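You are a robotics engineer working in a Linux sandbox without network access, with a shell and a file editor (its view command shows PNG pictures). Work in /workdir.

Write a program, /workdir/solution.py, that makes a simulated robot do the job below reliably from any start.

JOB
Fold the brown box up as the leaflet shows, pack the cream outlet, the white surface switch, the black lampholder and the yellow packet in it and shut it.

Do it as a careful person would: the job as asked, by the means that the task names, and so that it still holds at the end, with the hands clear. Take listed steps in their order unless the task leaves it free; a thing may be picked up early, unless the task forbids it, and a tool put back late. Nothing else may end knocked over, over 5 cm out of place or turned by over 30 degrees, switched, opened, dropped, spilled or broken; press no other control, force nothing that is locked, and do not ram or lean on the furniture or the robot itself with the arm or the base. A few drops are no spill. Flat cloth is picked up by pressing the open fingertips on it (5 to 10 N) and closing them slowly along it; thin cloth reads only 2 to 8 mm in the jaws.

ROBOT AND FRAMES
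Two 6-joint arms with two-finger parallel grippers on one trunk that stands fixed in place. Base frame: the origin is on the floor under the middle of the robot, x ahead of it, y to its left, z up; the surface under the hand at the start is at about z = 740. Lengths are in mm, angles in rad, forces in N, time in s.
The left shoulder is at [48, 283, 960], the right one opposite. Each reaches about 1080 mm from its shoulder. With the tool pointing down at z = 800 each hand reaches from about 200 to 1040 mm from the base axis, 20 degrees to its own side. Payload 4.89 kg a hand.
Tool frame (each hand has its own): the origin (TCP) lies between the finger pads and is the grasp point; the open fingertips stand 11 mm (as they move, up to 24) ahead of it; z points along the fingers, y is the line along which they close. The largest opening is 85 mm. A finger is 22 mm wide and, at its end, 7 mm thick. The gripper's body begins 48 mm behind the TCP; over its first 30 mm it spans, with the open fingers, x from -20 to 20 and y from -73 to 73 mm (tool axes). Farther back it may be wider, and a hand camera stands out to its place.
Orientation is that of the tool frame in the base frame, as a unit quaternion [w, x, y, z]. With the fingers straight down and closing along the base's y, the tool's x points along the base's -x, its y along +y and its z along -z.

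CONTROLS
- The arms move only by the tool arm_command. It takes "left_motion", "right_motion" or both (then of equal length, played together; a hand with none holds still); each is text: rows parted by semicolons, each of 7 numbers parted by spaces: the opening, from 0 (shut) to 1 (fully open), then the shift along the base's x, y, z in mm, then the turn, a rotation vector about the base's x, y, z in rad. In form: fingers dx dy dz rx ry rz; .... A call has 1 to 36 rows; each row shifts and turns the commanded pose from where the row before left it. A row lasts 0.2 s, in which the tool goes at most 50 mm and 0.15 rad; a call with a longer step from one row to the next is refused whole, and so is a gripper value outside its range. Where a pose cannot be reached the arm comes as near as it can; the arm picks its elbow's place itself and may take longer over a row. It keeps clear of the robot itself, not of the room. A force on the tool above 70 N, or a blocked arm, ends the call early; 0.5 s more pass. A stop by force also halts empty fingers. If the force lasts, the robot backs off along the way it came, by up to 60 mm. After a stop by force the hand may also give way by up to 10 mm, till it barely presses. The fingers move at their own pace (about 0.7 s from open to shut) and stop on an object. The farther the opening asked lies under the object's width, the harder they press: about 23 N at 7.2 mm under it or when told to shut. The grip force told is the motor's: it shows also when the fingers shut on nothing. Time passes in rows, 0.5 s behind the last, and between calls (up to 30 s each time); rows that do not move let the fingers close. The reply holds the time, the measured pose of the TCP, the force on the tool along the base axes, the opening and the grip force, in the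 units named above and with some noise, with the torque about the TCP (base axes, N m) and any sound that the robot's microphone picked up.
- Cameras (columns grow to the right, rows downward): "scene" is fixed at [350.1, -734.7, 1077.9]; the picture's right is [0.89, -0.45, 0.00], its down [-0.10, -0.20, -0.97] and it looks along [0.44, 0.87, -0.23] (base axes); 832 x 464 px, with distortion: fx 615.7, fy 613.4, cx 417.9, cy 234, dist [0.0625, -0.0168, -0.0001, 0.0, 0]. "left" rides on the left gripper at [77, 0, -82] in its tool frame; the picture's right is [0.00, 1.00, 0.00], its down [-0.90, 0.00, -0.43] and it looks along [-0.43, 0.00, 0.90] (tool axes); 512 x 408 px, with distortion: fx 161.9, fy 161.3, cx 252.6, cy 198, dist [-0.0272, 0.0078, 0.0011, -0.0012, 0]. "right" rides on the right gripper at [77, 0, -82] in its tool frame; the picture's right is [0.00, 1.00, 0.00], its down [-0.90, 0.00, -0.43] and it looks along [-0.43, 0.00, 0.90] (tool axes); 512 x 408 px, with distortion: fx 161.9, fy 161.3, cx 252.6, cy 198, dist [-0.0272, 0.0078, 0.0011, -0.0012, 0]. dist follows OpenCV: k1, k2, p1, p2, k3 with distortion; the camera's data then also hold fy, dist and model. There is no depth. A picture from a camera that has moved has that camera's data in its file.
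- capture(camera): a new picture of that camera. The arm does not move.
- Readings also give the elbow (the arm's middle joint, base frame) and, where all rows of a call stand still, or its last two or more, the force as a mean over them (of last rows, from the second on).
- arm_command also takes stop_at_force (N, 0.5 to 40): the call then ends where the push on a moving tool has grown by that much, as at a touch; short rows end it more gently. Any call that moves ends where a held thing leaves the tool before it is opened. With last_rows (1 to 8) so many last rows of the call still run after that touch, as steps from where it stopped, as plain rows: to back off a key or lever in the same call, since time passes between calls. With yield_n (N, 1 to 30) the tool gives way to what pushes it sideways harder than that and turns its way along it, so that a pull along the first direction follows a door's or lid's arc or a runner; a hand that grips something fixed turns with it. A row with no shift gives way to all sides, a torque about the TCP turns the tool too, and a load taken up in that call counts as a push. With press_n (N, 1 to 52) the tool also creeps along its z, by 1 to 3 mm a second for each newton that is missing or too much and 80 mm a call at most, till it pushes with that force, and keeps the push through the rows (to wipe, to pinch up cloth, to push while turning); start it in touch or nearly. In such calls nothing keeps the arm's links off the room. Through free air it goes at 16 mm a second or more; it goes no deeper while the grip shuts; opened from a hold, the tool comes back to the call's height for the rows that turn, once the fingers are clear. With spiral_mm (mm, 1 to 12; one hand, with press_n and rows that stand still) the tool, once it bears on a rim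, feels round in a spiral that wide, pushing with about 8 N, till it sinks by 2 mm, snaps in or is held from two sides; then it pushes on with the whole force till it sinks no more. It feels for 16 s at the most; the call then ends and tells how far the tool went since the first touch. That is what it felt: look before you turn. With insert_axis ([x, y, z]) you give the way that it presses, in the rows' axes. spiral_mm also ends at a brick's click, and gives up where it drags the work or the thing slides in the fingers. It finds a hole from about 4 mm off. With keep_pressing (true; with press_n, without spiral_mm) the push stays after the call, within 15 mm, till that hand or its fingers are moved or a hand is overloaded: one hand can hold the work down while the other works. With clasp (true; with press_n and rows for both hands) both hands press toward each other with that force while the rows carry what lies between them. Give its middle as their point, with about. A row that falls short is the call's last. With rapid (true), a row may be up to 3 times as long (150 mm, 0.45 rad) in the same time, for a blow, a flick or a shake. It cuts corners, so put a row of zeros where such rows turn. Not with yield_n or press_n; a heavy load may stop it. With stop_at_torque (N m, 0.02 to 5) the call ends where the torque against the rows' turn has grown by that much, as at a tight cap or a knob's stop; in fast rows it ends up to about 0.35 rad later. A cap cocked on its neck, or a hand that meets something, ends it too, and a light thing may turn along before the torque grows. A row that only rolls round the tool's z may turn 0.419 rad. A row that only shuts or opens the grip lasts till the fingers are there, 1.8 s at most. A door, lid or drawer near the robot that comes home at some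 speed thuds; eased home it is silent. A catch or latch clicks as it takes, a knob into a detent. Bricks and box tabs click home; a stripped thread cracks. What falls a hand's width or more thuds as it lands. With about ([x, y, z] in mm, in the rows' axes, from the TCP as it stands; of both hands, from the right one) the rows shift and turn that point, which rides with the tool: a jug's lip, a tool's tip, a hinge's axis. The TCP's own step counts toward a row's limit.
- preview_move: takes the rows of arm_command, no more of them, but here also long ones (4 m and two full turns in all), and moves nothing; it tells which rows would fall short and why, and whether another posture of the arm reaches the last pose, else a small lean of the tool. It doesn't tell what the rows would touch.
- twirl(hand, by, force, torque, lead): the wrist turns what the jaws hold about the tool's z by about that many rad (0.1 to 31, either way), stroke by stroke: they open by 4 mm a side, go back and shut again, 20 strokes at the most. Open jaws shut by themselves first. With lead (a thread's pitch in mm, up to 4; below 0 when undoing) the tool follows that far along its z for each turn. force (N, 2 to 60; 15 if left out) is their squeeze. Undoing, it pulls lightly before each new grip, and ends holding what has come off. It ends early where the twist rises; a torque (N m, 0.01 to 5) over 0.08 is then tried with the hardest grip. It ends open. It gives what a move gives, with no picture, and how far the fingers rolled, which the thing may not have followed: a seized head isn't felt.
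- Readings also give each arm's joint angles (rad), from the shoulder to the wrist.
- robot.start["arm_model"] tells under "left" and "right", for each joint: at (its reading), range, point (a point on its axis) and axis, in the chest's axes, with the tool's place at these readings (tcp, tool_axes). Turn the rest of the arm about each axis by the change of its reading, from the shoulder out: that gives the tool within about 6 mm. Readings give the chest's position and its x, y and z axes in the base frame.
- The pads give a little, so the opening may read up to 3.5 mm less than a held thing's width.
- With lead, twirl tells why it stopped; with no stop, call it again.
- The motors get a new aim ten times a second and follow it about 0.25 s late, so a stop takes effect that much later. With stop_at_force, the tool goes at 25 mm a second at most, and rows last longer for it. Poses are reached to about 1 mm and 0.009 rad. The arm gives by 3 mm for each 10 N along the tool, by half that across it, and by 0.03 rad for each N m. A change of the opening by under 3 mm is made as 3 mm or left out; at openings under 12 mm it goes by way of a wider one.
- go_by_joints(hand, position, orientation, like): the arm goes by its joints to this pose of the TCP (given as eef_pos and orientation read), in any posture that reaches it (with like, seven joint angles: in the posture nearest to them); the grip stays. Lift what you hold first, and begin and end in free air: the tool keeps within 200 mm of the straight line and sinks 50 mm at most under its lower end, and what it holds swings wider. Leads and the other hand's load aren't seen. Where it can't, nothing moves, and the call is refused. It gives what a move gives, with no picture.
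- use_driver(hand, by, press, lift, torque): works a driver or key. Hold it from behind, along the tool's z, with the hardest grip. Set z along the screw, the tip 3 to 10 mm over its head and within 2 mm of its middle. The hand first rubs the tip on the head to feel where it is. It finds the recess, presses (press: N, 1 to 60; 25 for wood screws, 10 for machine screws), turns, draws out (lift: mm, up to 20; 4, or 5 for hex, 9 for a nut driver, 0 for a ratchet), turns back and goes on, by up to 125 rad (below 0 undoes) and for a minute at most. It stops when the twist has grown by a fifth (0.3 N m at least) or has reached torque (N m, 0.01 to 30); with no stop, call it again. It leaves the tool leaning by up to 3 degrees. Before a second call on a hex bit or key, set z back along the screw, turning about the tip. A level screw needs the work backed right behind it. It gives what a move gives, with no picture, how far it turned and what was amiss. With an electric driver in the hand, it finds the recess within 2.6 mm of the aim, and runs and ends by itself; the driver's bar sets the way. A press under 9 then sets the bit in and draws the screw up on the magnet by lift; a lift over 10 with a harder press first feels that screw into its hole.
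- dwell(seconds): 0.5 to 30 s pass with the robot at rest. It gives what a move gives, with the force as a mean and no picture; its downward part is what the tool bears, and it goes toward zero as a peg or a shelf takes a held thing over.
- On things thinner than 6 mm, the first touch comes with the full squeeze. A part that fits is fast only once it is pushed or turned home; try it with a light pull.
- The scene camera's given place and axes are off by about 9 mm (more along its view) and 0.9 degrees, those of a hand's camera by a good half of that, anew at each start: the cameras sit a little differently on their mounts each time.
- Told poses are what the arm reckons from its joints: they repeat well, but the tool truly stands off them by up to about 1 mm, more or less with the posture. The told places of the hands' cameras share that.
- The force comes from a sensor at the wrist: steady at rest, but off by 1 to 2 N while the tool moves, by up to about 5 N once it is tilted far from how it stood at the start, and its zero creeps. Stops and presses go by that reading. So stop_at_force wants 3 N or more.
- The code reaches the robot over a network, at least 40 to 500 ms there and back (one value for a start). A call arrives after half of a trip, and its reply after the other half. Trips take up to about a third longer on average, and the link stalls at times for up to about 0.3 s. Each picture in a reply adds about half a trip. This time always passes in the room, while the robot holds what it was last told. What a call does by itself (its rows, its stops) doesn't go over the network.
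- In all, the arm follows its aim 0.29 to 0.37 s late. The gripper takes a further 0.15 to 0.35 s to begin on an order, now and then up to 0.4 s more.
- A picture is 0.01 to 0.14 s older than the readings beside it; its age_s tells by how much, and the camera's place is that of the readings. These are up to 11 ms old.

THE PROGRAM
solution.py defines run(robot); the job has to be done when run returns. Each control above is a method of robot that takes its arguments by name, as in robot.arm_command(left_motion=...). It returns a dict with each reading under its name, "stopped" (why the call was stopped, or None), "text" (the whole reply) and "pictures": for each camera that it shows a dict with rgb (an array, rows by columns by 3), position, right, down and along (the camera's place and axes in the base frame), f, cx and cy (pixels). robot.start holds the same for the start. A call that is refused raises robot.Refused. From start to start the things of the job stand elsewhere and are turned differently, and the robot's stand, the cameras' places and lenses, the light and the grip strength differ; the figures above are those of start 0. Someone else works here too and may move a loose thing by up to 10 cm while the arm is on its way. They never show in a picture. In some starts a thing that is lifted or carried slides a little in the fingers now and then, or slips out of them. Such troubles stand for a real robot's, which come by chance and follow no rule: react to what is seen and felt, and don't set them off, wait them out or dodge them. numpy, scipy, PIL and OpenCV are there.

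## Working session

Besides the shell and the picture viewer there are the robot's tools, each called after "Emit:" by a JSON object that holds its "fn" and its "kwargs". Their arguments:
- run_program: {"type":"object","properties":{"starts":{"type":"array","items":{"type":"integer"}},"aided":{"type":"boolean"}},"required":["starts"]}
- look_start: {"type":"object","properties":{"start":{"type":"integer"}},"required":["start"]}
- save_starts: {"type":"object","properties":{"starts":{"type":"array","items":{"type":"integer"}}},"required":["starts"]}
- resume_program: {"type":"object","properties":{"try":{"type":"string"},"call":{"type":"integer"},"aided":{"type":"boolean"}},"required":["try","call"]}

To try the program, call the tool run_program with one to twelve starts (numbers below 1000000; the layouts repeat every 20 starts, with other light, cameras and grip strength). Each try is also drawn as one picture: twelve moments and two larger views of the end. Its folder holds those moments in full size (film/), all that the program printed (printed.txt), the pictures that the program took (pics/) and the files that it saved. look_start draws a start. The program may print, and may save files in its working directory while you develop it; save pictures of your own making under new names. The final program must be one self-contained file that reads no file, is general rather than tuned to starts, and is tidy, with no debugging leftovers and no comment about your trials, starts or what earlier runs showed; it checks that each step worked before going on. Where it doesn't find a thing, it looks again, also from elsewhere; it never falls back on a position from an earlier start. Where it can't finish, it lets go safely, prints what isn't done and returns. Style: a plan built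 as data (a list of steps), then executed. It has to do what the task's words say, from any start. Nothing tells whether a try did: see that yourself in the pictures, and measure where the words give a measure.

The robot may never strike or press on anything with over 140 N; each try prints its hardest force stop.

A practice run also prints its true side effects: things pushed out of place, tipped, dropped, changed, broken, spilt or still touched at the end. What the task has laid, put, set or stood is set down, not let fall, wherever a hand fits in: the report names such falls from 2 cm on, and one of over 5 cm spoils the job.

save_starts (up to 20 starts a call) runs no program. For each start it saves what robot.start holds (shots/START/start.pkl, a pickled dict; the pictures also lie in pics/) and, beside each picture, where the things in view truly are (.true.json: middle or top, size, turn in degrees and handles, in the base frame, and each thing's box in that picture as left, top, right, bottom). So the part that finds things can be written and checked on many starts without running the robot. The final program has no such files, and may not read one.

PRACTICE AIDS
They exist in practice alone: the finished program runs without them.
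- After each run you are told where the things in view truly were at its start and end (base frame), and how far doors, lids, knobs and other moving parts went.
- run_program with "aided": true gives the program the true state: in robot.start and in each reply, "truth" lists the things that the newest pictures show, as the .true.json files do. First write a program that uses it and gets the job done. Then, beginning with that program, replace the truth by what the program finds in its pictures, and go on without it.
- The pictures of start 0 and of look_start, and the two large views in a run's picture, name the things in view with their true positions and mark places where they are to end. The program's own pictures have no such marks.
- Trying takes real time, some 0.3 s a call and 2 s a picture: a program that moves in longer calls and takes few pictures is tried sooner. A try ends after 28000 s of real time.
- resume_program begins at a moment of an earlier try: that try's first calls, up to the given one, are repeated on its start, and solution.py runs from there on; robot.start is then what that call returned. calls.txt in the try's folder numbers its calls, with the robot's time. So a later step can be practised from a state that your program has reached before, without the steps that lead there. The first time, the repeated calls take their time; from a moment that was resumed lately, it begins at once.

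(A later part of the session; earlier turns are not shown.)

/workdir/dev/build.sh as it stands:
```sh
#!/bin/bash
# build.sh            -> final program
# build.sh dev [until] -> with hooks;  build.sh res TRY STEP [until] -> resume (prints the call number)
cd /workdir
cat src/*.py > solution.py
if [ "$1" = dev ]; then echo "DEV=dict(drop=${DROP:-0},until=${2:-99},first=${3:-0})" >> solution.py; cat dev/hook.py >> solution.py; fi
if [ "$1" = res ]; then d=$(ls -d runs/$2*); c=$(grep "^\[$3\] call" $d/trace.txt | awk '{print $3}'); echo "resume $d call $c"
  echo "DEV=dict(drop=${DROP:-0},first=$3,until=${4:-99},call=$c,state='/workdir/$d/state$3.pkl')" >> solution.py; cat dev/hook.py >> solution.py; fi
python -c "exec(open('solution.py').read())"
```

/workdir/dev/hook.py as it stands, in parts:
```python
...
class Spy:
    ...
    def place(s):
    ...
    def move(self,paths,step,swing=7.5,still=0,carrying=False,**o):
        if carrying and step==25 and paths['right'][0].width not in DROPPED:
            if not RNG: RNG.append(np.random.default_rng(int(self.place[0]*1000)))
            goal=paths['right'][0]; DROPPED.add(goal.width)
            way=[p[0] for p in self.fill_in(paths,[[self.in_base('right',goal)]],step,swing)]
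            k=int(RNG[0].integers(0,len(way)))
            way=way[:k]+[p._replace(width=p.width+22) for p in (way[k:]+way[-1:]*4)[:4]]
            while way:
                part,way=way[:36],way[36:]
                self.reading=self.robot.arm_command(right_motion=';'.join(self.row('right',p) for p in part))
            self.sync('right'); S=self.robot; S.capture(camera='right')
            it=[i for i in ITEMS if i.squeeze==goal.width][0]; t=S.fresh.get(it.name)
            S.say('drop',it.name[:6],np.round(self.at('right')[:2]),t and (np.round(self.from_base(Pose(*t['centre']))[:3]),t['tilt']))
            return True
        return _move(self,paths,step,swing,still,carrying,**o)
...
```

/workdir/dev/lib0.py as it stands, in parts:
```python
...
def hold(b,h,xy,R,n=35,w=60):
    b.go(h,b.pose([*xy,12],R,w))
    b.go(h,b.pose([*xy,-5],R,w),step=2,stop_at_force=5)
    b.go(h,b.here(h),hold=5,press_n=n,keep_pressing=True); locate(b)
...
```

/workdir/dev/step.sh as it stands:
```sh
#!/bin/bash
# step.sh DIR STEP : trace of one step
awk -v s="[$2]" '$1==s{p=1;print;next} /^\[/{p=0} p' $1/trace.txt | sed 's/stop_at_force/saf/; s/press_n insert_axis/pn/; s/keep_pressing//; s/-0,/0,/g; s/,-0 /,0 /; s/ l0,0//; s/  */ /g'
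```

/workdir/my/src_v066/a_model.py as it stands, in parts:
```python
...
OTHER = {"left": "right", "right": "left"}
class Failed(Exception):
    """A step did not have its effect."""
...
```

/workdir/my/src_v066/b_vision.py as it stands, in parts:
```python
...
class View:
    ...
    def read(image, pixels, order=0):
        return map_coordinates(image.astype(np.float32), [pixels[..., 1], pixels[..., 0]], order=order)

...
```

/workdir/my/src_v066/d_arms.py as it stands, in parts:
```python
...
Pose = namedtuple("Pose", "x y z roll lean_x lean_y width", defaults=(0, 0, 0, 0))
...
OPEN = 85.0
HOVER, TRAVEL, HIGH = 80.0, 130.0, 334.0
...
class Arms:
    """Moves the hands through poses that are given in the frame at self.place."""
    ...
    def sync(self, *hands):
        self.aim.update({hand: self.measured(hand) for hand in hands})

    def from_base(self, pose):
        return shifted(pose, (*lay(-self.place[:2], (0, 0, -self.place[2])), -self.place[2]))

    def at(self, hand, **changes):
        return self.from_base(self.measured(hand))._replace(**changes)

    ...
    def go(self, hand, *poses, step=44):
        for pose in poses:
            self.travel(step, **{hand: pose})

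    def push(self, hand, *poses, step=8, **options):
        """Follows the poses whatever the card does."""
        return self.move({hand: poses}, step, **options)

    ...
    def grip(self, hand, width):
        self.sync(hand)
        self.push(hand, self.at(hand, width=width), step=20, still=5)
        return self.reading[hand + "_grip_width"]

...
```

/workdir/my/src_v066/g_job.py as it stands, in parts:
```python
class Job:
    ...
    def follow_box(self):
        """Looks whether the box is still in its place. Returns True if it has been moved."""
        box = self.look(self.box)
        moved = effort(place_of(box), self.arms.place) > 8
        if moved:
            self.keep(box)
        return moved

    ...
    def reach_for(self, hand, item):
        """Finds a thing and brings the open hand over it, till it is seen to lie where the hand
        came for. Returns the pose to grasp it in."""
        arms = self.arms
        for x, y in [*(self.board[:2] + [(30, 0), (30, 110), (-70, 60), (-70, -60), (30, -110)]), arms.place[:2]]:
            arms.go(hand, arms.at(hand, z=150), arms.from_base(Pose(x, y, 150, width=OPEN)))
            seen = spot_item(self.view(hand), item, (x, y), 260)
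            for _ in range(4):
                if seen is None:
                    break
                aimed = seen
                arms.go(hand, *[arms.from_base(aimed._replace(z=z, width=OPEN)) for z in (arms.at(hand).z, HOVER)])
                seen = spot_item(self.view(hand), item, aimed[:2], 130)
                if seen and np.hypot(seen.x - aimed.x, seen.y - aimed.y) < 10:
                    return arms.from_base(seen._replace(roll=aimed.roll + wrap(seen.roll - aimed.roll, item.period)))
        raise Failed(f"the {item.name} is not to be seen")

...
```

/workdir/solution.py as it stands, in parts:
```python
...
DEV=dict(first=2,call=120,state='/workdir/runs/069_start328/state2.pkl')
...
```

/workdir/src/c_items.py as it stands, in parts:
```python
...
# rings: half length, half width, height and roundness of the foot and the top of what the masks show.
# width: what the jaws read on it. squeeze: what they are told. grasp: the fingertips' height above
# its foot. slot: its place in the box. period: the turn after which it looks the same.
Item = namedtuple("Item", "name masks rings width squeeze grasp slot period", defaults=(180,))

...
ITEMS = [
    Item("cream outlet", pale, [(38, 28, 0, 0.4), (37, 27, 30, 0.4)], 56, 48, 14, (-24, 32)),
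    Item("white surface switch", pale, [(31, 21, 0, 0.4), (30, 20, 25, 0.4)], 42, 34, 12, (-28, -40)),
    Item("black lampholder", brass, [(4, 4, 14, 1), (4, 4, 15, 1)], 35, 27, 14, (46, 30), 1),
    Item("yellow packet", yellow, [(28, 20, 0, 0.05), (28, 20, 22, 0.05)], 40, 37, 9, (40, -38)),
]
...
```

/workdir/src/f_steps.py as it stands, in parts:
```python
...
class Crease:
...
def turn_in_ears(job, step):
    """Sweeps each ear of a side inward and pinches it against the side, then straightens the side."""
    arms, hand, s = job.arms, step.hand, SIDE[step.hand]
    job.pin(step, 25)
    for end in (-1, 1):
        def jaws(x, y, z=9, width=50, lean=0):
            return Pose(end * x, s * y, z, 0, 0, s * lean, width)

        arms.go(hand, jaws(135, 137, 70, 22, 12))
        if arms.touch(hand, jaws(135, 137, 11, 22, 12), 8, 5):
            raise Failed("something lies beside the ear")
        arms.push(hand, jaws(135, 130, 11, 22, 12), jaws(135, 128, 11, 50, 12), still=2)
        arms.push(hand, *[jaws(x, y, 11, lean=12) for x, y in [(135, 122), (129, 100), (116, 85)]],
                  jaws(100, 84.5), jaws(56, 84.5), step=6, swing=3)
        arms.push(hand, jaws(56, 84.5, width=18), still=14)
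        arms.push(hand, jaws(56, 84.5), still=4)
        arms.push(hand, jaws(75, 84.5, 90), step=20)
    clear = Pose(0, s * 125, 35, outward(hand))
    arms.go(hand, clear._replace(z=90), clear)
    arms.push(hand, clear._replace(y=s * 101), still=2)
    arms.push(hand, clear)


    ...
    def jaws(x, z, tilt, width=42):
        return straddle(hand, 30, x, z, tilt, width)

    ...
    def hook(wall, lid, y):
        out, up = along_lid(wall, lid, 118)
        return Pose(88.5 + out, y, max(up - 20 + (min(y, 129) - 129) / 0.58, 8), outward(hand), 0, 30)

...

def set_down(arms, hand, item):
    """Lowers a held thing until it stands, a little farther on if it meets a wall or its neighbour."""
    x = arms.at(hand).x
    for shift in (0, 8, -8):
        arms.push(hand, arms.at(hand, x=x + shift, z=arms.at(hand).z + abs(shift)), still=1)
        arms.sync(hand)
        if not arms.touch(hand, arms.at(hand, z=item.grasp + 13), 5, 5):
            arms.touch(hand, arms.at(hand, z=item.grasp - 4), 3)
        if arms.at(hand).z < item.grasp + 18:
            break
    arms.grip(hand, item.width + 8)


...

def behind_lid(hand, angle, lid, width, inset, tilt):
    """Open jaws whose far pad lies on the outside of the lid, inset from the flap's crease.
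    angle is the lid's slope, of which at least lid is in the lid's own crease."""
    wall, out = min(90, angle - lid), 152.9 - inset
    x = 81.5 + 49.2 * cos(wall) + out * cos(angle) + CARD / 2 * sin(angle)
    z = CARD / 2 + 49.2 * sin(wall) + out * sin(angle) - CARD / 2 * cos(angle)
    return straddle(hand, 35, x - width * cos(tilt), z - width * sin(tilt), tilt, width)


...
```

View /workdir/my/s.png

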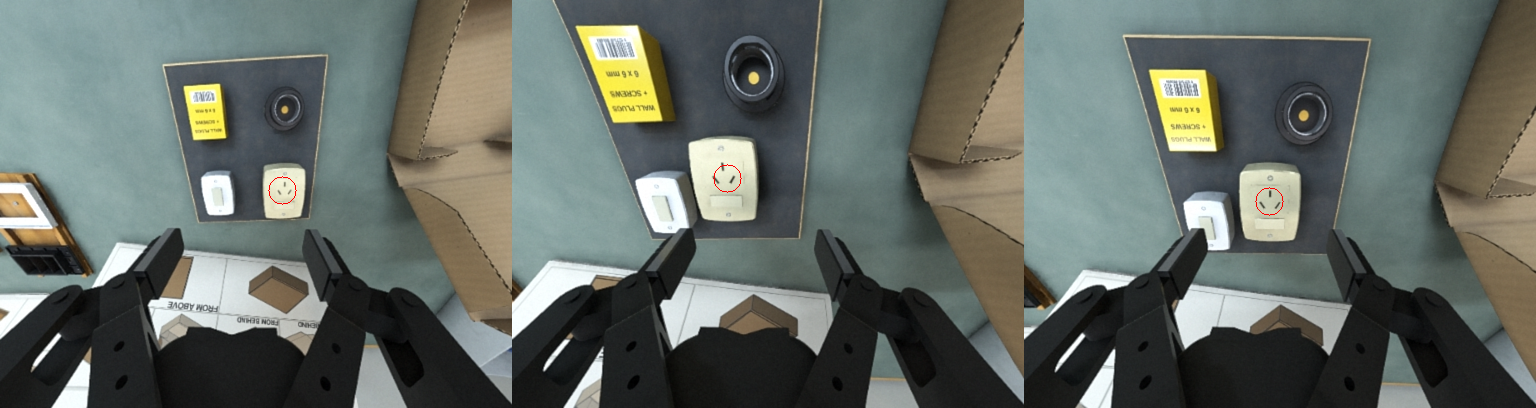

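```bash
cd /workdir && python - <<'EOF'
s=open('src/f_steps.py').read()
s=s.replace("""        arms.push(hand, jaws(75, 84.5, 90), step=20)
""","""        arms.push(hand, jaws(75, 84.5, 90), step=6)
""")
a=s.index("def set_down("); b=s.index("def behind_lid(")
s=s[:a]+'''def take(arms, hand, item, grasp):
    """Grips a thing by its sides or, if the fingers have no room there, by its ends.
    Returns the thing's size between the jaws."""
    crosswise = grasp.roll - np.copysign(90, grasp.roll + arms.place[2])
    for roll, size, play in ((grasp.roll, item.width, 16), (grasp.roll, item.width, 6), (crosswise, item.length, 9)):
        pose = grasp._replace(roll=roll, width=size + play)
        arms.go(hand, arms.at(hand, z=HOVER), pose._replace(z=HOVER))
        arms.touch(hand, pose, 6, 5)
        if arms.at(hand).z < pose.z + 6:
            if abs(arms.grip(hand, size - item.squeeze) - size) < 6:
                return size
            arms.grip(hand, pose.width)
            raise Failed(f"the {item.name} is not in the jaws")
    raise Failed(f"the fingers have no room round the {item.name}")


def set_down(arms, hand, item, size):
    """Lowers a held thing until it stands, a little farther on if it meets a wall or its neighbour."""
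    x = arms.at(hand).x
    for shift in (0, 8, -8):
        arms.push(hand, arms.at(hand, x=x + shift, z=arms.at(hand).z + abs(shift)), still=1)
        arms.sync(hand)
        if not arms.touch(hand, arms.at(hand, z=item.grasp + 13), 5, 5):
            arms.touch(hand, arms.at(hand, z=item.grasp - 4), 3)
        if arms.at(hand).z < item.grasp + 18:
            break
    arms.grip(hand, size + 8)


def pack(job, step):
    """Takes a thing from where it lies and sets it down in its slot. Held by its ends it does not
    go in there, so it is put where the next attempt can take it by its sides."""
    arms, hand, item = job.arms, step.hand, step.item
    arms.go(OTHER[hand], step.hold[0])
    arms.go(hand, Pose(0, -190, TRAVEL, width=OPEN))
    size = take(arms, hand, item, job.reach_for(hand, item))
    above = Pose(*item.slot, item.grasp + 70, width=size - item.squeeze)
    if size > item.width and item is ITEMS[-1]:
        above = arms.from_base(above._replace(x=job.board[0], y=job.board[1]))
    elif size > item.width:
        above = above._replace(x=4, roll=np.copysign(90, arms.at(hand).roll))
    lost = False
    try:
        lost = (arms.push(hand, arms.at(hand, z=above.z), step=15, carrying=True)
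                or arms.push(hand, above, step=25, still=1, carrying=True)
                or job.follow_box() and arms.push(hand, above, step=25, still=1, carrying=True))
    finally:
        if not lost:
            set_down(arms, hand, item, size)
    if lost:
        raise Failed(f"the {item.name} has slipped out of the jaws")


'''+s[b:]
open('src/f_steps.py','w').write(s)

s=open('src/c_items.py').read()
s=s.replace('''# width: what the jaws read on it. squeeze: what they are told. grasp: the fingertips' height above
# its foot. slot: its place in the box. period: the turn after which it looks the same.
Item = namedtuple("Item", "name masks rings width squeeze grasp slot period", defaults=(180,))''',
'''# width, length: its size where it is gripped. squeeze: how much less the jaws are told. grasp: the fingertips'
# height above its foot. slot: its place in the box. period: the turn after which it looks the same.
Item = namedtuple("Item", "name masks rings width length squeeze grasp slot period", defaults=(180,))''')
s=s.replace("56, 48, 14,","56, 76, 8, 14,").replace("42, 34, 12,","42, 62, 8, 12,").replace("35, 27, 14,","35, 35, 8, 14,").replace("40, 37, 9,","40, 56, 3, 9,")
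open('src/c_items.py','w').write(s)

s=open('src/g_job.py').read()
s=s.replace("""                if seen is None:
                    break
""","""                if seen is None or seen.x < self.room.edge:
                    break
""")
open('src/g_job.py','w').write(s)

s=open('dev/hook.py').read()
s=s.replace("if i.squeeze==goal.width][0]","if goal.width+i.squeeze in (i.width,i.length)][0]")
s+='''
if DEV.get('cross'):
    _take=take; CROSSED=set(); _touch=Arms.touch
    def take(arms,hand,item,grasp):
        if item.name in CROSSED: return _take(arms,hand,item,grasp)
        CROSSED.add(item.name); n=[0]
        def touch(self,*a,**k):
            n[0]+=1
            return True if n[0]<3 else _touch(self,*a,**k)
        Arms.touch=touch
        try: return _take(arms,hand,item,grasp)
        finally: Arms.touch=_touch
'''
open('dev/hook.py','w').write(s)
EOF
sed -i 's/drop=${DROP:-0},/drop=${DROP:-0},cross=${CROSS:-0},/g' dev/build.sh; dev/build.sh res 069_start338 12
```

```text
resume runs/069_start338 call 505
```

Emit:
{"fn": "resume_program", "kwargs": {"try": "069_start338", "call": 505, "aided": true}}

```text
start 338: the program ran to its end; ended at 1366 s after 147 calls; force stops 0; side effects: none; picture: runs/073_start338/film.png
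truly, at the start (base frame, mm): brown box middle [560.0, 146.0, 741.0], turned -95.0 degrees; cream outlet middle [655.0, -105.0, 765.0], turned -87.0 degrees; brown box inside top [562.0, 146.0, 743.0], turned -95.0 degrees; white surface switch middle [661.0, -197.0, 763.0], turned -87.0 degrees; black lampholder middle [550.0, -111.0, 766.0], turned -87.0 degrees; yellow packet middle [556.0, -203.0, 761.0], turned -87.0 degrees; brown box left side middle [569.0, 262.0, 741.0], turned to 0.0 degrees (shut 90.0, open 0.0); brown box left back ear middle [675.0, 253.0, 741.0], turned to 0.0 degrees (shut 90.0, open 0.0); brown box back wall middle [666.0, 138.0, 741.0], turned to -0.0 degrees (shut 90.0, open 0.0); brown box left front ear middle [462.0, 271.0, 741.0], turned to -0.0 degrees (shut 90.0, open 0.0); card box leaflet middle [894.0, -207.0, 873.0], turned -97.0 degrees; brown box front wall middle [454.0, 155.0, 741.0], turned to -0.0 degrees (shut 90.0, open 0.0); brown box left lid wing middle [778.0, 235.0, 741.0], turned to 0.0 degrees (shut 90.0, open 0.0); brown box wall top middle [426.0, 157.0, 741.0], turned to -0.0 degrees (shut 90.0, open 0.0); brown box lid middle [766.0, 130.0, 741.0], turned to -0.0 degrees (shut 90.0, open 0.0); brown box right side middle [550.0, 31.0, 741.0], turned to 0.0 degrees (shut 90.0, open 0.0)
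truly, at the end (base frame, mm): brown box middle [509.0, 125.0, 741.0], turned -81.0 degrees; brown box right lid wing middle [525.0, 41.0, 772.0], turned to 93.9 degrees (shut 90.0, open 0.0); brown box left lid wing middle [498.0, 212.0, 772.0], turned to 90.1 degrees (shut 90.0, open 0.0); brown box right side middle [524.0, 35.0, 766.0], turned to 89.2 degrees (shut 90.0, open 0.0); brown box left side middle [495.0, 216.0, 766.0], turned to 89.2 degrees (shut 90.0, open 0.0); brown box wall top middle [432.0, 113.0, 791.0], turned to 87.6 degrees (shut 90.0, open 0.0); brown box lid middle [515.0, 126.0, 790.0], turned to 90.5 degrees (shut 90.0, open 0.0); brown box lid flap middle [439.0, 114.0, 770.0], turned to 89.5 degrees (shut 90.0, open 0.0); brown box inner wall middle [436.0, 113.0, 767.0], turned to 91.6 degrees (shut 90.0, open 0.0); brown box front wall middle [429.0, 112.0, 766.0], turned to 89.4 degrees (shut 90.0, open 0.0); small black board middle [608.0, -153.0, 745.0], turned -87.0 degrees; brown box back wall middle [590.0, 138.0, 766.0], turned to 89.5 degrees (shut 90.0, open 0.0)
truly, parts that move: brown box left side turns from 90 (shut) to 0 (open) degrees: 0 at the start, 0 to 133.1 on the way, 89.2 at the end; brown box left back ear turns from 90 (shut) to 0 (open) degrees: 0 at the start, 0 to 155.9 on the way, 89.6 at the end; brown box back wall turns from 90 (shut) to 0 (open) degrees: -0 at the start, -0 to 90.5 on the way, 89.5 at the end; brown box left front ear turns from 90 (shut) to 0 (open) degrees: -0 at the start, -0 to 155.9 on the way, 89.6 at the end; brown box front wall turns from 90 (shut) to 0 (open) degrees: -0 at the start, -0 to 92.3 on the way, 89.4 at the end; brown box left lid wing turns from 90 (shut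) to 0 (open) degrees: 0 at the start, 0 to 156.1 on the way, 90.1 at the end; brown box wall top turns from 90 (shut) to 0 (open) degrees: -0 at the start, -0.3 to 97.2 on the way, 87.6 at the end; brown box lid turns from 90 (shut) to 0 (open) degrees: -0 at the start, -0 to 90.5 on the way, 90.5 at the end
done: shut the lid
```

```bash
cd /workdir && dev/step.sh runs/073_start338 12 | head -24; CROSS=1 dev/build.sh res 069_start338 12 16
```

```text
[12] call 507 1119s margin 32
508 1121s l(0,230,129.7 r-0 w0) f[1,-1,1] B40 Rw94 
509 1123s r(-1,-190,130.1 r-0 w85) f[0,0,-2] 
510 1124s r(0,-190,149.8 r-0 w85) f[1,0,-1] 
511 1126s r(84,-297,149.7 r-9 w85) f[0,0,-1] 
 512 spot cream [ 655. -104.8 24. 1.3] err [-0. 0.2 -1.7]
513 1128s r(108,-250,149.9 r-8 w85) f[0,0,-1] 
514 1129s r(107,-251,79.9 r-8 w85) f[0,0,-1] lid9 
 515 spot cream [ 631.6 -133.5 24. 4.1] err [-0.4 0.5 1.1]
516 1130s r(80,-275,80.0 r-5 w85) f[0,0,-2] 
 517 spot cream [ 631.8 -133.6 24. 3.5] err [-0.2 0.4 0.5]
518 1132s r(81,-276,80.5 r-6 w72) f[0,0,-2] 
519 1135s saf r(81,-276,28.3 r-6 w72) f[1,0,0] STOP
520 1138s r(80,-276,27.8 r-6 w54) f[0,0,-2] 
521 1139s r(80,-276,83.4 r-6 w54) f[1,0,-2] 
522 1143s r(-25,32,83.7 r0 w54) f[0,0,-2] 
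 524 at [508.7 125.3 9.1] moved [ 0.1 -0.2 -0.1] err [-0.2 -0.1 0. ] c0.000 1s
525 1144s r(-24,32,83.8 r0 w54) f[1,0,-2] 
526 1148s saf r(-24,33,27.0 r0 w54) f[0,0,-2] 
527 1149s saf r(-24,33,20.8 r0 w54) f[1,0,0] STOP
528 1152s r(-25,33,20.9 r0 w64) f[1,0,-1] 
529 1153s r(-25,33,80.2 r0 w64) f[1,0,-2] 
530 1154s r(-24,32,79.7 r0 w85) f[0,0,-1] 
 532 at [508.3 125.6 9.1] moved [-0.3 0.1 -0.1] err [-0.6 0.2 0. ] c0.000 1s
resume runs/069_start338 call 505
```

Emit:
{"fn": "resume_program", "kwargs": {"try": "069_start338", "call": 505, "aided": true}}

```text
start 338: the program ran to its end; ended at 1404 s after 188 calls; force stops 0; side effects: none; picture: runs/074_start338/film.png
truly, at the start (base frame, mm): brown box middle [560.0, 146.0, 741.0], turned -95.0 degrees; cream outlet middle [655.0, -105.0, 765.0], turned -87.0 degrees; brown box inside top [562.0, 146.0, 743.0], turned -95.0 degrees; white surface switch middle [661.0, -197.0, 763.0], turned -87.0 degrees; black lampholder middle [550.0, -111.0, 766.0], turned -87.0 degrees; yellow packet middle [556.0, -203.0, 761.0], turned -87.0 degrees; brown box left side middle [569.0, 262.0, 741.0], turned to 0.0 degrees (shut 90.0, open 0.0); brown box left back ear middle [675.0, 253.0, 741.0], turned to 0.0 degrees (shut 90.0, open 0.0); brown box back wall middle [666.0, 138.0, 741.0], turned to -0.0 degrees (shut 90.0, open 0.0); brown box left front ear middle [462.0, 271.0, 741.0], turned to -0.0 degrees (shut 90.0, open 0.0); card box leaflet middle [894.0, -207.0, 873.0], turned -97.0 degrees; brown box front wall middle [454.0, 155.0, 741.0], turned to -0.0 degrees (shut 90.0, open 0.0); brown box left lid wing middle [778.0, 235.0, 741.0], turned to 0.0 degrees (shut 90.0, open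 0.0); brown box wall top middle [426.0, 157.0, 741.0], turned to -0.0 degrees (shut 90.0, open 0.0); brown box lid middle [766.0, 130.0, 741.0], turned to -0.0 degrees (shut 90.0, open 0.0); brown box right side middle [550.0, 31.0, 741.0], turned to 0.0 degrees (shut 90.0, open 0.0)
truly, at the end (base frame, mm): brown box middle [509.0, 125.0, 741.0], turned -81.0 degrees; cream outlet middle [480.0, 154.0, 758.0], turned -81.0 degrees; brown box inside top [511.0, 126.0, 743.0], turned -81.0 degrees; white surface switch middle [487.0, 82.0, 756.0], turned -82.0 degrees; black lampholder middle [548.0, 162.0, 759.0], turned 13.0 degrees; yellow packet middle [554.0, 95.0, 754.0], turned -81.0 degrees; brown box lid flap middle [718.0, 160.0, 906.0], turned to 65.0 degrees (shut 90.0, open 0.0); brown box right lid wing middle [678.0, 66.0, 845.0], turned to 94.0 degrees (shut 90.0, open 0.0); brown box lid middle [676.0, 153.0, 830.0], turned to 8.6 degrees (shut 90.0, open 0.0); brown box left lid wing middle [651.0, 237.0, 845.0], turned to 90.1 degrees (shut 90.0, open 0.0); brown box right back ear middle [597.0, 75.0, 766.0], turned to 89.4 degrees (shut 90.0, open 0.0); brown box right side middle [524.0, 35.0, 766.0], turned to 89.1 degrees (shut 90.0, open 0.0); brown box wall top middle [431.0, 113.0, 791.0], turned to 87.6 degrees (shut 90.0, open 0.0); brown box back wall middle [608.0, 142.0, 757.0], turned to 40.0 degrees (shut 90.0, open 0.0); brown box left back ear middle [577.0, 202.0, 766.0], turned to 88.1 degrees (shut 90.0, open 0.0); brown box inner wall middle [435.0, 113.0, 767.0], turned to 91.6 degrees (shut 90.0, open 0.0)
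truly, parts that move: brown box left side turns from 90 (shut) to 0 (open) degrees: 0 at the start, 0 to 89.1 on the way, 89.1 at the end; brown box left back ear turns from 90 (shut) to 0 (open) degrees: 0 at the start, 0 to 88.1 on the way, 88.1 at the end; brown box back wall turns from 90 (shut) to 0 (open) degrees: -0 at the start, -0 to 40 on the way, 40 at the end; brown box left front ear turns from 90 (shut) to 0 (open) degrees: -0 at the start, -0 to 89.6 on the way, 89.6 at the end; brown box front wall turns from 90 (shut) to 0 (open) degrees: -0 at the start, -0 to 89.4 on the way, 89.4 at the end; brown box left lid wing turns from 90 (shut) to 0 (open) degrees: 0 at the start, 0 to 90.1 on the way, 90.1 at the end; brown box wall top turns from 90 (shut) to 0 (open) degrees: -0 at the start, -0 to 87.6 on the way, 87.6 at the end; brown box lid turns from 90 (shut) to 0 (open) degrees: -0 at the start, -0 to 8.6 on the way, 8.6 at the end
  577 locate none
```

```bash
cd /workdir && (dev/step.sh runs/074_start338 12 | sed -n '12,44p';  dev/step.sh runs/074_start338 13 | sed -n '10,40p'; dev/step.sh runs/074_start338 15 | sed -n '10,22p') | cut -c1-90
```

```text
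518 1132s r(80,-276,80.3 r-5 w72) f[0,0,-2] 
519 1133s r(80,-276,79.5 r-6 w62) f[0,0,-1] 
520 1137s r(80,-276,79.8 r-96 w85) f[1,0,-1] 
521 1140s saf r(79,-276,23.3 r-96 w85) f[1,0,-1] 
522 1142s r(80,-276,23.1 r-96 w75) f[1,0,-2] 
523 1144s r(80,-276,83.5 r-96 w75) f[0,0,-2] 
524 1148s r(5,31,83.7 r-90 w75) f[1,-1,-2] 
 526 at [506.2 125.2 9.2] moved [-2.3 -0.3 -0. ] err [-2.6 -0.2 0.1] c0.001 1s
527 1150s r(6,30,83.4 r-90 w75) f[1,-1,-2] Lf90 
528 1153s saf r(6,30,27.2 r-90 w75) f[1,0,-2] 
529 1156s saf r(6,30,12.6 r-90 w75) f[0,0,-1] STOP
530 1158s r(6,31,13.0 r-90 w84) f[1,0,-1] 
531 1159s r(6,31,79.7 r-90 w84) f[1,0,-1] 
532 1163s r(-24,31,79.5 r0 w84) f[0,0,-1] 
 534 at [508.5 125.9 9.1] moved [-0. 0.4 -0.2] err [-0.3 0.5 -0. ] c0.000 1s
 535 spot cream none
536 1166s r(0,-190,130.6 r-0 w84) f[0,0,-2] 
537 1168s r(-1,-190,149.5 r-0 w84) f[0,0,-1] 
538 1169s r(84,-296,150.2 r-9 w84) f[0,0,-1] 
 539 spot cream none
540 1171s r(102,-187,149.6 r-9 w84) f[0,-1,-1] fl65 
 541 spot cream [509. 158.5 15.9 7. ] err [-0. 1.5 -1. ]
542 1174s r(6,32,149.8 r-2 w84) f[1,0,-1] 
543 1175s r(6,33,79.9 r-2 w84) f[0,-1,0] 
 544 spot cream [509.1 156.5 16.6 9.2] err [ 0.1 -0.5 1.2]
545 1176s r(5,30,79.6 r0 w72) f[1,0,-1] 
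546 1180s saf r(6,30,16.2 r0 w72) f[0,0,-1] 
547 1182s r(6,30,16.0 r0 w55) f[1,0,-2] 
548 1184s r(5,31,83.7 r0 w55) f[0,0,-2] 
549 1185s r(-24,32,84.7 r0 w55) f[1,0,-2] 
 551 at [508.3 125.7 9.1] moved [-0.3 0.2 -0.1] err [-0.6 0.3 0. ] c0.000 1s
552 1187s r(-24,32,84.6 r0 w55) f[0,0,-2] 
553 1190s saf r(-24,32,27.5 r0 w55) f[0,0,-2] 
570 1211s r(98,-342,80.6 r-5 w48) f[1,0,-1] 
571 1214s r(98,-342,80.5 r-95 w71) f[0,-1,-1] 
572 1218s saf r(99,-342,23.0 r-95 w71) f[0,0,-1] 
573 1220s r(98,-342,22.7 r-95 w61) f[1,0,-1] 
574 1221s r(98,-343,81.3 r-95 w61) f[0,0,-2] 
575 1225s r(4,-40,81.5 r-90 w61) f[0,0,-2] 
 577 locate none
578 1229s l(0,230,200.4 r-0 w0) f[1,-1,0] r(4,-40,152.1 r-90 l0,0 w61) f[0,0,-2] 
 580 at [506.1 125.2 9.2] moved [-2.4 -0.3 -0. ] err [-2.7 -0.2 0.1] c0.000 1s
581 1231s r(4,-40,152.1 r-90 w61) f[1,0,-2] 
582 1237s saf r(5,-39,24.8 r-90 w61) f[1,0,-1] 
583 1239s saf r(5,-39,14.3 r-90 w61) f[1,0,0] STOP
584 1241s r(4,-39,14.2 r-90 w70) f[1,0,-1] 
585 1243s r(4,-39,80.3 r-90 w70) f[0,1,-1] 
586 1246s r(-28,-40,80.4 r1 w85) f[1,0,-1] 
 588 at [509.1 124.9 9.1] moved [ 0.5 -0.6 -0.1] err [ 0.2 -0.5 0. ] c0.000 1s
 589 spot white none
590 1249s l(0,231,130.0 r-0 w0) f[1,-1,0] 
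591 1251s r(0,-190,129.9 r-0 w85) f[0,0,-1] 
592 1252s r(0,-190,150.0 r-0 w85) f[0,0,-1] 
593 1254s r(83,-296,149.8 r-9 w85) f[0,0,-1] 
 594 spot white none
595 1256s r(102,-187,150.0 r-10 w85) f[0,0,-1] 
 596 spot white [519. 88.6 14.5 8.5] err [-0. 1.6 0.5]
597 1258s r(5,-38,150.3 r-1 w85) f[0,0,-1] 
598 1259s r(4,-38,80.0 r-0 w85) f[1,0,-1] 
 599 spot white [520.2 87.4 14.1 9.7] err [1.2 0.4 1.7]
600 1261s r(5,-39,79.9 r0 w58) f[1,0,-1] 
601 1265s saf r(5,-40,14.0 r0 w58) f[0,0,-1] 
602 1267s r(5,-40,14.1 r0 w41) f[1,0,-1] 
603 1268s r(5,-40,82.2 r0 w41) f[1,0,-2] 
651 1336s r(-7,-332,80.7 r-6 w46) f[1,0,-1] 
652 1340s r(-5,-332,79.3 r-96 w65) f[0,0,-1] 
653 1344s saf r(-5,-332,18.1 r-96 w65) f[1,0,-1] 
654 1346s r(-5,-332,18.3 r-96 w56) f[1,0,-1] 
655 1348s r(-6,-331,78.9 r-96 w56) f[1,0,-2] 
656 1351s r(54,-292,79.5 r-10 w56) f[0,-1,-1] 
 658 at [505.7 125.2 9.2] moved [-2.8 -0.3 -0.1] err [-3.3 -0.2 0.2] c0.002 0s
659 1353s r(54,-292,79.4 r-10 w56) f[1,-1,-1] 
660 1356s saf r(54,-292,22.0 r-10 w56) f[1,-1,-1] 
661 1357s saf r(53,-292,17.1 r-10 w56) f[1,0,0] STOP
662 1360s r(54,-292,17.6 r-10 w64) f[1,0,-1] 
663 1361s r(54,-292,79.8 r-10 w64) f[1,-1,-1] 
664 1363s r(40,-38,79.3 r-0 w85) f[1,0,-1] 
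```

```bash
cd /workdir && cat >> dev/hook.py <<'EOF'

if DEV.get('catch'):
    _push=Arms.push; CATCH=[(8,3),(12,3),(12,6)][DEV['catch']-1:DEV['catch']]
    def push(self,hand,*poses,**o):
        if CATCH and o.get('swing')==3 and o.get('stop_at_force')==CATCH[0][0]:
            _push(self,hand,*poses[:CATCH.pop(0)[1]],**o); return True
        return _push(self,hand,*poses,**o)
    Arms.push=push
EOF
sed -i 's/cross=${CROSS:-0},/cross=${CROSS:-0},catch=${CATCH:-0},/g' dev/build.sh; CATCH=1 dev/build.sh res 073 16
```

```text
resume runs/073_start338 call 606
```

Emit:
{"fn": "resume_program", "kwargs": {"try": "073_start338", "call": 606, "aided": true}}

```text
start 338: the program ran to its end; ended at 1420 s after 75 calls; force stops 0; side effects: none; picture: runs/075_start338/film.png
truly, at the start (base frame, mm): brown box middle [560.0, 146.0, 741.0], turned -95.0 degrees; cream outlet middle [655.0, -105.0, 765.0], turned -87.0 degrees; brown box inside top [562.0, 146.0, 743.0], turned -95.0 degrees; white surface switch middle [661.0, -197.0, 763.0], turned -87.0 degrees; black lampholder middle [550.0, -111.0, 766.0], turned -87.0 degrees; yellow packet middle [556.0, -203.0, 761.0], turned -87.0 degrees; brown box left side middle [569.0, 262.0, 741.0], turned to 0.0 degrees (shut 90.0, open 0.0); brown box left back ear middle [675.0, 253.0, 741.0], turned to 0.0 degrees (shut 90.0, open 0.0); brown box back wall middle [666.0, 138.0, 741.0], turned to -0.0 degrees (shut 90.0, open 0.0); brown box left front ear middle [462.0, 271.0, 741.0], turned to -0.0 degrees (shut 90.0, open 0.0); card box leaflet middle [894.0, -207.0, 873.0], turned -97.0 degrees; brown box front wall middle [454.0, 155.0, 741.0], turned to -0.0 degrees (shut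 90.0, open 0.0); brown box left lid wing middle [778.0, 235.0, 741.0], turned to 0.0 degrees (shut 90.0, open 0.0); brown box wall top middle [426.0, 157.0, 741.0], turned to -0.0 degrees (shut 90.0, open 0.0); brown box lid middle [766.0, 130.0, 741.0], turned to -0.0 degrees (shut 90.0, open 0.0); brown box right side middle [550.0, 31.0, 741.0], turned to 0.0 degrees (shut 90.0, open 0.0)
truly, at the end (base frame, mm): brown box middle [509.0, 126.0, 741.0], turned -81.0 degrees; brown box right lid wing middle [525.0, 42.0, 772.0], turned to 93.9 degrees (shut 90.0, open 0.0); brown box left lid wing middle [498.0, 212.0, 771.0], turned to 90.1 degrees (shut 90.0, open 0.0); brown box right side middle [524.0, 35.0, 766.0], turned to 89.2 degrees (shut 90.0, open 0.0); brown box left side middle [495.0, 217.0, 766.0], turned to 89.2 degrees (shut 90.0, open 0.0); brown box wall top middle [432.0, 114.0, 791.0], turned to 87.6 degrees (shut 90.0, open 0.0); brown box lid middle [515.0, 127.0, 790.0], turned to 90.6 degrees (shut 90.0, open 0.0); brown box lid flap middle [439.0, 115.0, 770.0], turned to 89.4 degrees (shut 90.0, open 0.0); brown box inner wall middle [435.0, 114.0, 767.0], turned to 91.6 degrees (shut 90.0, open 0.0); brown box front wall middle [428.0, 113.0, 766.0], turned to 89.4 degrees (shut 90.0, open 0.0); small black board middle [608.0, -153.0, 745.0], turned -87.0 degrees; brown box back wall middle [590.0, 139.0, 766.0], turned to 89.5 degrees (shut 90.0, open 0.0)
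truly, parts that move: brown box left side turns from 90 (shut) to 0 (open) degrees: 0 at the start, 0 to 89.2 on the way, 89.2 at the end; brown box left back ear turns from 90 (shut) to 0 (open) degrees: 0 at the start, 0 to 90 on the way, 89.6 at the end; brown box back wall turns from 90 (shut) to 0 (open) degrees: -0 at the start, -0 to 90.5 on the way, 89.5 at the end; brown box left front ear turns from 90 (shut) to 0 (open) degrees: -0 at the start, -0 to -0 on the way, -0 at the end; brown box front wall turns from 90 (shut) to 0 (open) degrees: -0 at the start, -0 to 89.8 on the way, 89.4 at the end; brown box left lid wing turns from 90 (shut) to 0 (open) degrees: 0 at the start, 0 to 90.1 on the way, 90.1 at the end; brown box wall top turns from 90 (shut) to 0 (open) degrees: -0 at the start, -0 to 87.6 on the way, 87.6 at the end; brown box lid turns from 90 (shut) to 0 (open) degrees: -0 at the start, -0 to 90.6 on the way, 90.6 at the end
shut the lid: the lid catches on the box
done: shut the lid
```

```bash
cd /workdir && dev/step.sh runs/075_start338 16 | cut -c1-110 | sed -n '10,80p'; CATCH=2 dev/build.sh res 073 16
```

```text
617 1281s l(206,35,216.5 r-90 l15,0 w76) f[2,-1,1] [r21] 
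 619 at [509.3 126.5 9.3] moved [0.7 1. 0. ] err [0.4 1.3 0.2] c0.000 1s
620 1284s l(205,36,132.6 r-90 l15,0 w76) f[1,-1,1] [r20] 
621 1292s l(-23,35,159.1 r-90 l15,0 w76) f[2,-2,1] [r21] lid34 
622 1294s saf l(-36,35,146.0 r-90 l15,0 w76) f[2,-1,2] [r20] lid43 
623 1297s l(-37,35,170.6 r-90 l15,0 w76) f[2,-1,0] [r20] lid36 
624 1299s l(-37,35,250.2 r-90 l15,0 w76) f[2,-1,0] [r21] 
## shut the lid: the lid catches on the box
625 1301s l(-36,200,250.4 r-90 l15,0 w76) f[2,-1,0] [r20] lid12 
626 1305s l(20,200,130.1 r0 w0) f[0,-1,1] [r21] 
627 1306s r(-81,-46,118.5 r-0 l-30,0 w50) f[2,0,-2] STOP
628 1307s r(-80,-46,130.2 r-0 l-31,0 w50) f[2,-1,-2] 
629 1308s r(-80,-200,130.0 r-0 l-31,0 w50) f[2,0,-2] 
630 1311s r(20,-200,129.3 r0 w0) f[0,0,-1] 
633 1312s l(-44,160,130.1 r0 w0) f[1,-1,0] r(-45,-160,130.4 r0 l0,-0 w0) f[1,-1,-1] 
 635 at [508.9 126. 9.3] moved [-0.4 -0.5 -0. ] err [-0. 0.5 0.2] B39 lid14 c0.000 4s
636 1318s l(-45,161,219.8 r0 w0) f[0,-1,-1] 
637 1322s l(-79,130,219.7 r-90 l15,0 w76) f[1,-1,0] r(-80,-121,131.0 r-0 l-30,-0 w50) f[2,-1,-2] 
638 1323s r(-80,-45,128.9 r0 l-30,0 w50) f[2,-1,-2] 
639 1324s r(-80,-45,114.6 r0 l-30,0 w50) f[2,-1,-1] 
640 1327s saf r(-80,-45,62.0 r0 l-30,0 w50) f[2,-1,-1] 
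641 1329s saf r(-80,-45,52.6 r0 l-30,0 w50) f[1,0,-1] STOP
642 1331s pn r(-80,-44,52.1 r-0 l-31,0 w51) f[-1,-2,20] 
643 1334s l(207,130,219.8 r-90 l15,0 w76) f[1,-1,0] [r20] 
644 1335s l(207,35,219.8 r-90 l15,0 w76) f[1,-1,0] [r20] 
 646 at [509.4 126.7 9.3] moved [0.5 0.7 0. ] err [0.5 1.2 0.2] c0.000 1s
647 1337s l(201,35,219.9 r-90 l15,0 w76) f[1,-1,0] [r20] 
648 1339s l(201,35,137.5 r-90 l15,0 w76) f[1,-1,0] [r20] 
649 1347s l(-23,35,159.5 r-90 l15,0 w76) f[2,-1,1] [r20] lid34 
650 1350s saf l(-40,35,141.6 r-90 l15,0 w76) f[3,0,0] [r20] Lb90 lid46 
651 1352s l(-37,35,140.7 r-90 l15,0 w68) f[2,-1,1] [r20] 
652 1353s l(-33,35,139.7 r-90 l15,0 w60) f[2,0,0] [r20] 
653 1355s l(-30,34,138.8 r-90 l15,0 w54) f[1,0,1] [r20] 
654 1356s r(-95,-46,57.4 r0 l-29,0 w50) f[2,0,-1] fl67 
655 1357s r(-95,-45,66.7 r0 l-30,0 w50) f[2,-1,-2] 
656 1359s r(-111,-170,109.9 r-0 l-30,0 w40) f[2,-1,-2] B90 
657 1361s r(121,-171,110.2 r0 l0,-25 w40) f[1,0,0] 
658 1363s r(119,-100,70.2 r0 l0,-25 w40) f[2,-1,0] 
659 1364s r(120,5,29.6 r-0 l0,-25 w40) f[2,0,0] 
660 1366s r(94,5,29.9 r-0 l0,-25 w40) f[3,0,0] 
661 1376s saf l(-52,34,63.2 r-90 l-15,0 w42) f[0,-1,0] lid81 fl96 STOP
662 1378s saf l(-55,35,61.9 r-90 l-10,0 w42) f[0,0,0] lid83 
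663 1380s saf l(-55,35,51.8 r-90 w42) f[0,0,5] lid90 fl90 
664 1390s seconds l(-55,35,51.7 r-90 w42) f[0,-1,5] r(94,5,29.7 r-0 l0,-25 w40) f[3,0,-1] 
665 1393s [l5] r(119,5,29.9 r-0 l0,-25 w40) f[1,1,0] 
666 1394s r(120,-100,70.2 r0 l0,-25 w40) f[2,0,0] 
667 1396s [l5] r(120,-170,110.2 r0 l0,-25 w40) f[1,1,0] 
668 1398s l(-55,35,76.9 r-90 w42) f[0,-1,0] 
669 1402s l(-56,35,249.4 r-90 w42) f[0,-1,0] 
670 1404s l(-55,199,249.8 r-90 w42) f[0,-1,0] 
671 1407s l(21,201,129.7 r-0 w0) f[0,0,0] 
672 1408s r(119,-169,129.3 r0 l0,-25 w40) f[2,0,0] 
673 1409s r(120,-200,130.1 r0 l0,-25 w40) f[2,1,0] 
674 1411s r(21,-201,130.6 r-0 w0) f[2,0,-1] 
677 1413s l(-45,160,130.1 r0 w0) f[0,-1,0] r(-45,-160,130.2 r-0 l0,0 w0) f[1,-1,-1] 
 679 at [509.5 126.4 8.9] moved [ 0.1 -0.3 -0.4] err [ 0.1 0.4 -0.2] B90 lid94/91 c0.000 4s
## done: shut the lid
680 1418s l(-46,160,250.4 r1 w0) f[0,-1,0] 
681 1420s r(-44,-160,249.9 r0 w0) f[1,0,-2] 
resume runs/073_start338 call 606
```

Emit:
{"fn": "resume_program", "kwargs": {"try": "073_start338", "call": 606, "aided": true}}

```text
start 338: the program ran to its end; ended at 1444 s after 88 calls; force stops 0; side effects: none; picture: runs/076_start338/film.png
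truly, at the start (base frame, mm): brown box middle [560.0, 146.0, 741.0], turned -95.0 degrees; cream outlet middle [655.0, -105.0, 765.0], turned -87.0 degrees; brown box inside top [562.0, 146.0, 743.0], turned -95.0 degrees; white surface switch middle [661.0, -197.0, 763.0], turned -87.0 degrees; black lampholder middle [550.0, -111.0, 766.0], turned -87.0 degrees; yellow packet middle [556.0, -203.0, 761.0], turned -87.0 degrees; brown box left side middle [569.0, 262.0, 741.0], turned to 0.0 degrees (shut 90.0, open 0.0); brown box left back ear middle [675.0, 253.0, 741.0], turned to 0.0 degrees (shut 90.0, open 0.0); brown box back wall middle [666.0, 138.0, 741.0], turned to -0.0 degrees (shut 90.0, open 0.0); brown box left front ear middle [462.0, 271.0, 741.0], turned to -0.0 degrees (shut 90.0, open 0.0); card box leaflet middle [894.0, -207.0, 873.0], turned -97.0 degrees; brown box front wall middle [454.0, 155.0, 741.0], turned to -0.0 degrees (shut 90.0, open 0.0); brown box left lid wing middle [778.0, 235.0, 741.0], turned to 0.0 degrees (shut 90.0, open 0.0); brown box wall top middle [426.0, 157.0, 741.0], turned to -0.0 degrees (shut 90.0, open 0.0); brown box lid middle [766.0, 130.0, 741.0], turned to -0.0 degrees (shut 90.0, open 0.0); brown box right side middle [550.0, 31.0, 741.0], turned to 0.0 degrees (shut 90.0, open 0.0)
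truly, at the end (base frame, mm): brown box middle [510.0, 126.0, 741.0], turned -81.0 degrees; brown box right lid wing middle [526.0, 41.0, 772.0], turned to 93.9 degrees (shut 90.0, open 0.0); brown box left lid wing middle [499.0, 212.0, 772.0], turned to 90.1 degrees (shut 90.0, open 0.0); brown box right side middle [524.0, 35.0, 766.0], turned to 89.2 degrees (shut 90.0, open 0.0); brown box left side middle [496.0, 216.0, 766.0], turned to 89.2 degrees (shut 90.0, open 0.0); brown box wall top middle [432.0, 113.0, 791.0], turned to 87.6 degrees (shut 90.0, open 0.0); brown box lid middle [516.0, 127.0, 790.0], turned to 91.3 degrees (shut 90.0, open 0.0); brown box lid flap middle [440.0, 115.0, 770.0], turned to 88.6 degrees (shut 90.0, open 0.0); brown box front wall middle [429.0, 113.0, 766.0], turned to 89.4 degrees (shut 90.0, open 0.0); small black board middle [608.0, -153.0, 745.0], turned -87.0 degrees; brown box back wall middle [591.0, 139.0, 766.0], turned to 88.7 degrees (shut 90.0, open 0.0)
truly, parts that move: brown box left side turns from 90 (shut) to 0 (open) degrees: 0 at the start, 0 to 89.2 on the way, 89.2 at the end; brown box left back ear turns from 90 (shut) to 0 (open) degrees: 0 at the start, 0 to 90 on the way, 89.5 at the end; brown box back wall turns from 90 (shut) to 0 (open) degrees: -0 at the start, -0 to 90.5 on the way, 88.7 at the end; brown box left front ear turns from 90 (shut) to 0 (open) degrees: -0 at the start, -0 to 89.9 on the way, 89.9 at the end; brown box front wall turns from 90 (shut) to 0 (open) degrees: -0 at the start, -0 to 90.2 on the way, 89.4 at the end; brown box left lid wing turns from 90 (shut) to 0 (open) degrees: 0 at the start, 0 to 90.1 on the way, 90.1 at the end; brown box wall top turns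 from 90 (shut) to 0 (open) degrees: -0 at the start, -0 to 87.6 on the way, 87.6 at the end; brown box lid turns from 90 (shut) to 0 (open) degrees: -0 at the start, -0 to 91.3 on the way, 91.3 at the end
shut the lid: the lid catches on the box
done: shut the lid
```

```bash
cd /workdir && dev/step.sh runs/076_start338 16 | cut -c1-110 | sed -n '25,48p'; CATCH=3 dev/build.sh res 073 16
```

```text
633 1315s saf l(-42,36,110.9 r-90 l-6,0 w46) f[0,0,1] lid59 fl86 
634 1318s r(120,5,30.3 r0 l0,-25 w40) f[1,0,0] 
635 1320s r(120,-100,70.4 r-0 l0,-25 w40) f[1,1,0] 
636 1321s r(120,-170,109.5 r0 l0,-25 w40) f[1,1,0] 
637 1324s l(-43,37,135.0 r-90 l-6,0 w46) f[0,-1,0] lid52 fl68 
638 1326s l(-43,37,249.9 r-90 l-6,0 w46) f[1,-1,-1] B45 lid30 fl66 
## shut the lid: the lid catches on the box
639 1328s l(-43,200,250.5 r-90 l-6,0 w46) f[0,-1,0] Lb88 
640 1332s l(20,200,129.3 r0 w0) f[0,-1,0] 
641 1333s r(120,-170,130.1 r0 l0,-25 w40) f[1,0,0] 
642 1334s r(120,-200,130.2 r0 l0,-25 w40) f[2,1,0] 
643 1336s r(20,-200,130.2 r-0 w0) f[1,0,-1] 
646 1338s l(-45,160,130.2 r0 w0) f[1,0,0] r(-45,-160,130.4 r-0 l0,0 w0) f[1,-1,-1] 
 648 at [509.5 126. 9.1] moved [ 0.1 -0.7 -0.1] err [0.1 0.2 0. ] B45 lid30 c0.000 5s
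649 1344s l(-45,161,239.1 r0 w0) f[0,0,-1] 
650 1348s l(-80,130,239.5 r-90 l15,0 w76) f[2,0,0] r(-80,-120,130.5 r0 l-30,-0 w50) f[2,-1,-2] 
651 1350s r(-80,-45,128.9 r0 l-30,0 w50) f[1,-1,-2] 
652 1351s r(-80,-45,114.3 r0 l-30,0 w50) f[2,-1,-1] 
653 1354s saf r(-80,-45,61.8 r0 l-30,0 w50) f[2,-1,-1] 
654 1356s saf r(-80,-45,52.6 r0 l-30,0 w50) f[1,0,0] STOP
655 1358s pn r(-79,-44,52.3 r-0 l-31,0 w52) f[-1,-3,20] 
656 1360s l(207,130,239.4 r-90 l15,0 w76) f[1,-1,0] [r20] 
657 1362s l(207,35,238.4 r-90 l15,0 w76) f[2,-1,0] [r20] 
 659 at [510.2 126.2 9.1] moved [0.7 0.2 0. ] err [ 0.8 0.4 -0. ] c0.000 1s
resume runs/073_start338 call 606
```

Emit:
{"fn": "resume_program", "kwargs": {"try": "073_start338", "call": 606, "aided": true}}

```text
start 338: the program ran to its end; ended at 1451 s after 88 calls; force stops 0; side effects: none; picture: runs/077_start338/film.png
truly, at the start (base frame, mm): brown box middle [560.0, 146.0, 741.0], turned -95.0 degrees; cream outlet middle [655.0, -105.0, 765.0], turned -87.0 degrees; brown box inside top [562.0, 146.0, 743.0], turned -95.0 degrees; white surface switch middle [661.0, -197.0, 763.0], turned -87.0 degrees; black lampholder middle [550.0, -111.0, 766.0], turned -87.0 degrees; yellow packet middle [556.0, -203.0, 761.0], turned -87.0 degrees; brown box left side middle [569.0, 262.0, 741.0], turned to 0.0 degrees (shut 90.0, open 0.0); brown box left back ear middle [675.0, 253.0, 741.0], turned to 0.0 degrees (shut 90.0, open 0.0); brown box back wall middle [666.0, 138.0, 741.0], turned to -0.0 degrees (shut 90.0, open 0.0); brown box left front ear middle [462.0, 271.0, 741.0], turned to -0.0 degrees (shut 90.0, open 0.0); card box leaflet middle [894.0, -207.0, 873.0], turned -97.0 degrees; brown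 box front wall middle [454.0, 155.0, 741.0], turned to -0.0 degrees (shut 90.0, open 0.0); brown box left lid wing middle [778.0, 235.0, 741.0], turned to 0.0 degrees (shut 90.0, open 0.0); brown box wall top middle [426.0, 157.0, 741.0], turned to -0.0 degrees (shut 90.0, open 0.0); brown box lid middle [766.0, 130.0, 741.0], turned to -0.0 degrees (shut 90.0, open 0.0); brown box right side middle [550.0, 31.0, 741.0], turned to 0.0 degrees (shut 90.0, open 0.0)
truly, at the end (base frame, mm): brown box middle [509.0, 126.0, 741.0], turned -81.0 degrees; brown box right lid wing middle [526.0, 42.0, 771.0], turned to 93.4 degrees (shut 90.0, open 0.0); brown box left lid wing middle [500.0, 212.0, 771.0], turned to 90.1 degrees (shut 90.0, open 0.0); brown box right side middle [523.0, 35.0, 766.0], turned to 89.3 degrees (shut 90.0, open 0.0); brown box left side middle [495.0, 217.0, 766.0], turned to 89.3 degrees (shut 90.0, open 0.0); brown box wall top middle [431.0, 114.0, 791.0], turned to 87.6 degrees (shut 90.0, open 0.0); brown box lid middle [516.0, 127.0, 790.0], turned to 92.8 degrees (shut 90.0, open 0.0); brown box lid flap middle [439.0, 115.0, 770.0], turned to 86.9 degrees (shut 90.0, open 0.0); brown box front wall middle [428.0, 113.0, 766.0], turned to 89.4 degrees (shut 90.0, open 0.0); small black board middle [608.0, -153.0, 745.0], turned -87.0 degrees; brown box back wall middle [591.0, 139.0, 766.0], turned to 87.4 degrees (shut 90.0, open 0.0)
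truly, parts that move: brown box left side turns from 90 (shut) to 0 (open) degrees: 0 at the start, 0 to 89.3 on the way, 89.3 at the end; brown box left back ear turns from 90 (shut) to 0 (open) degrees: 0 at the start, 0 to 90 on the way, 89.4 at the end; brown box back wall turns from 90 (shut) to 0 (open) degrees: -0 at the start, -0 to 90.5 on the way, 87.4 at the end; brown box left front ear turns from 90 (shut) to 0 (open) degrees: -0 at the start, -0 to 89.6 on the way, 89.6 at the end; brown box front wall turns from 90 (shut) to 0 (open) degrees: -0 at the start, -0 to 89.6 on the way, 89.4 at the end; brown box left lid wing turns from 90 (shut) to 0 (open) degrees: 0 at the start, 0 to 90.1 on the way, 90.1 at the end; brown box wall top turns from 90 (shut) to 0 (open) degrees: -0 at the start, -0 to 87.6 on the way, 87.6 at the end; brown box lid turns from 90 (shut) to 0 (open) degrees: -0 at the start, -0 to 92.8 on the way, 92.8 at the end
shut the lid: the lid catches on the box
done: shut the lid
```

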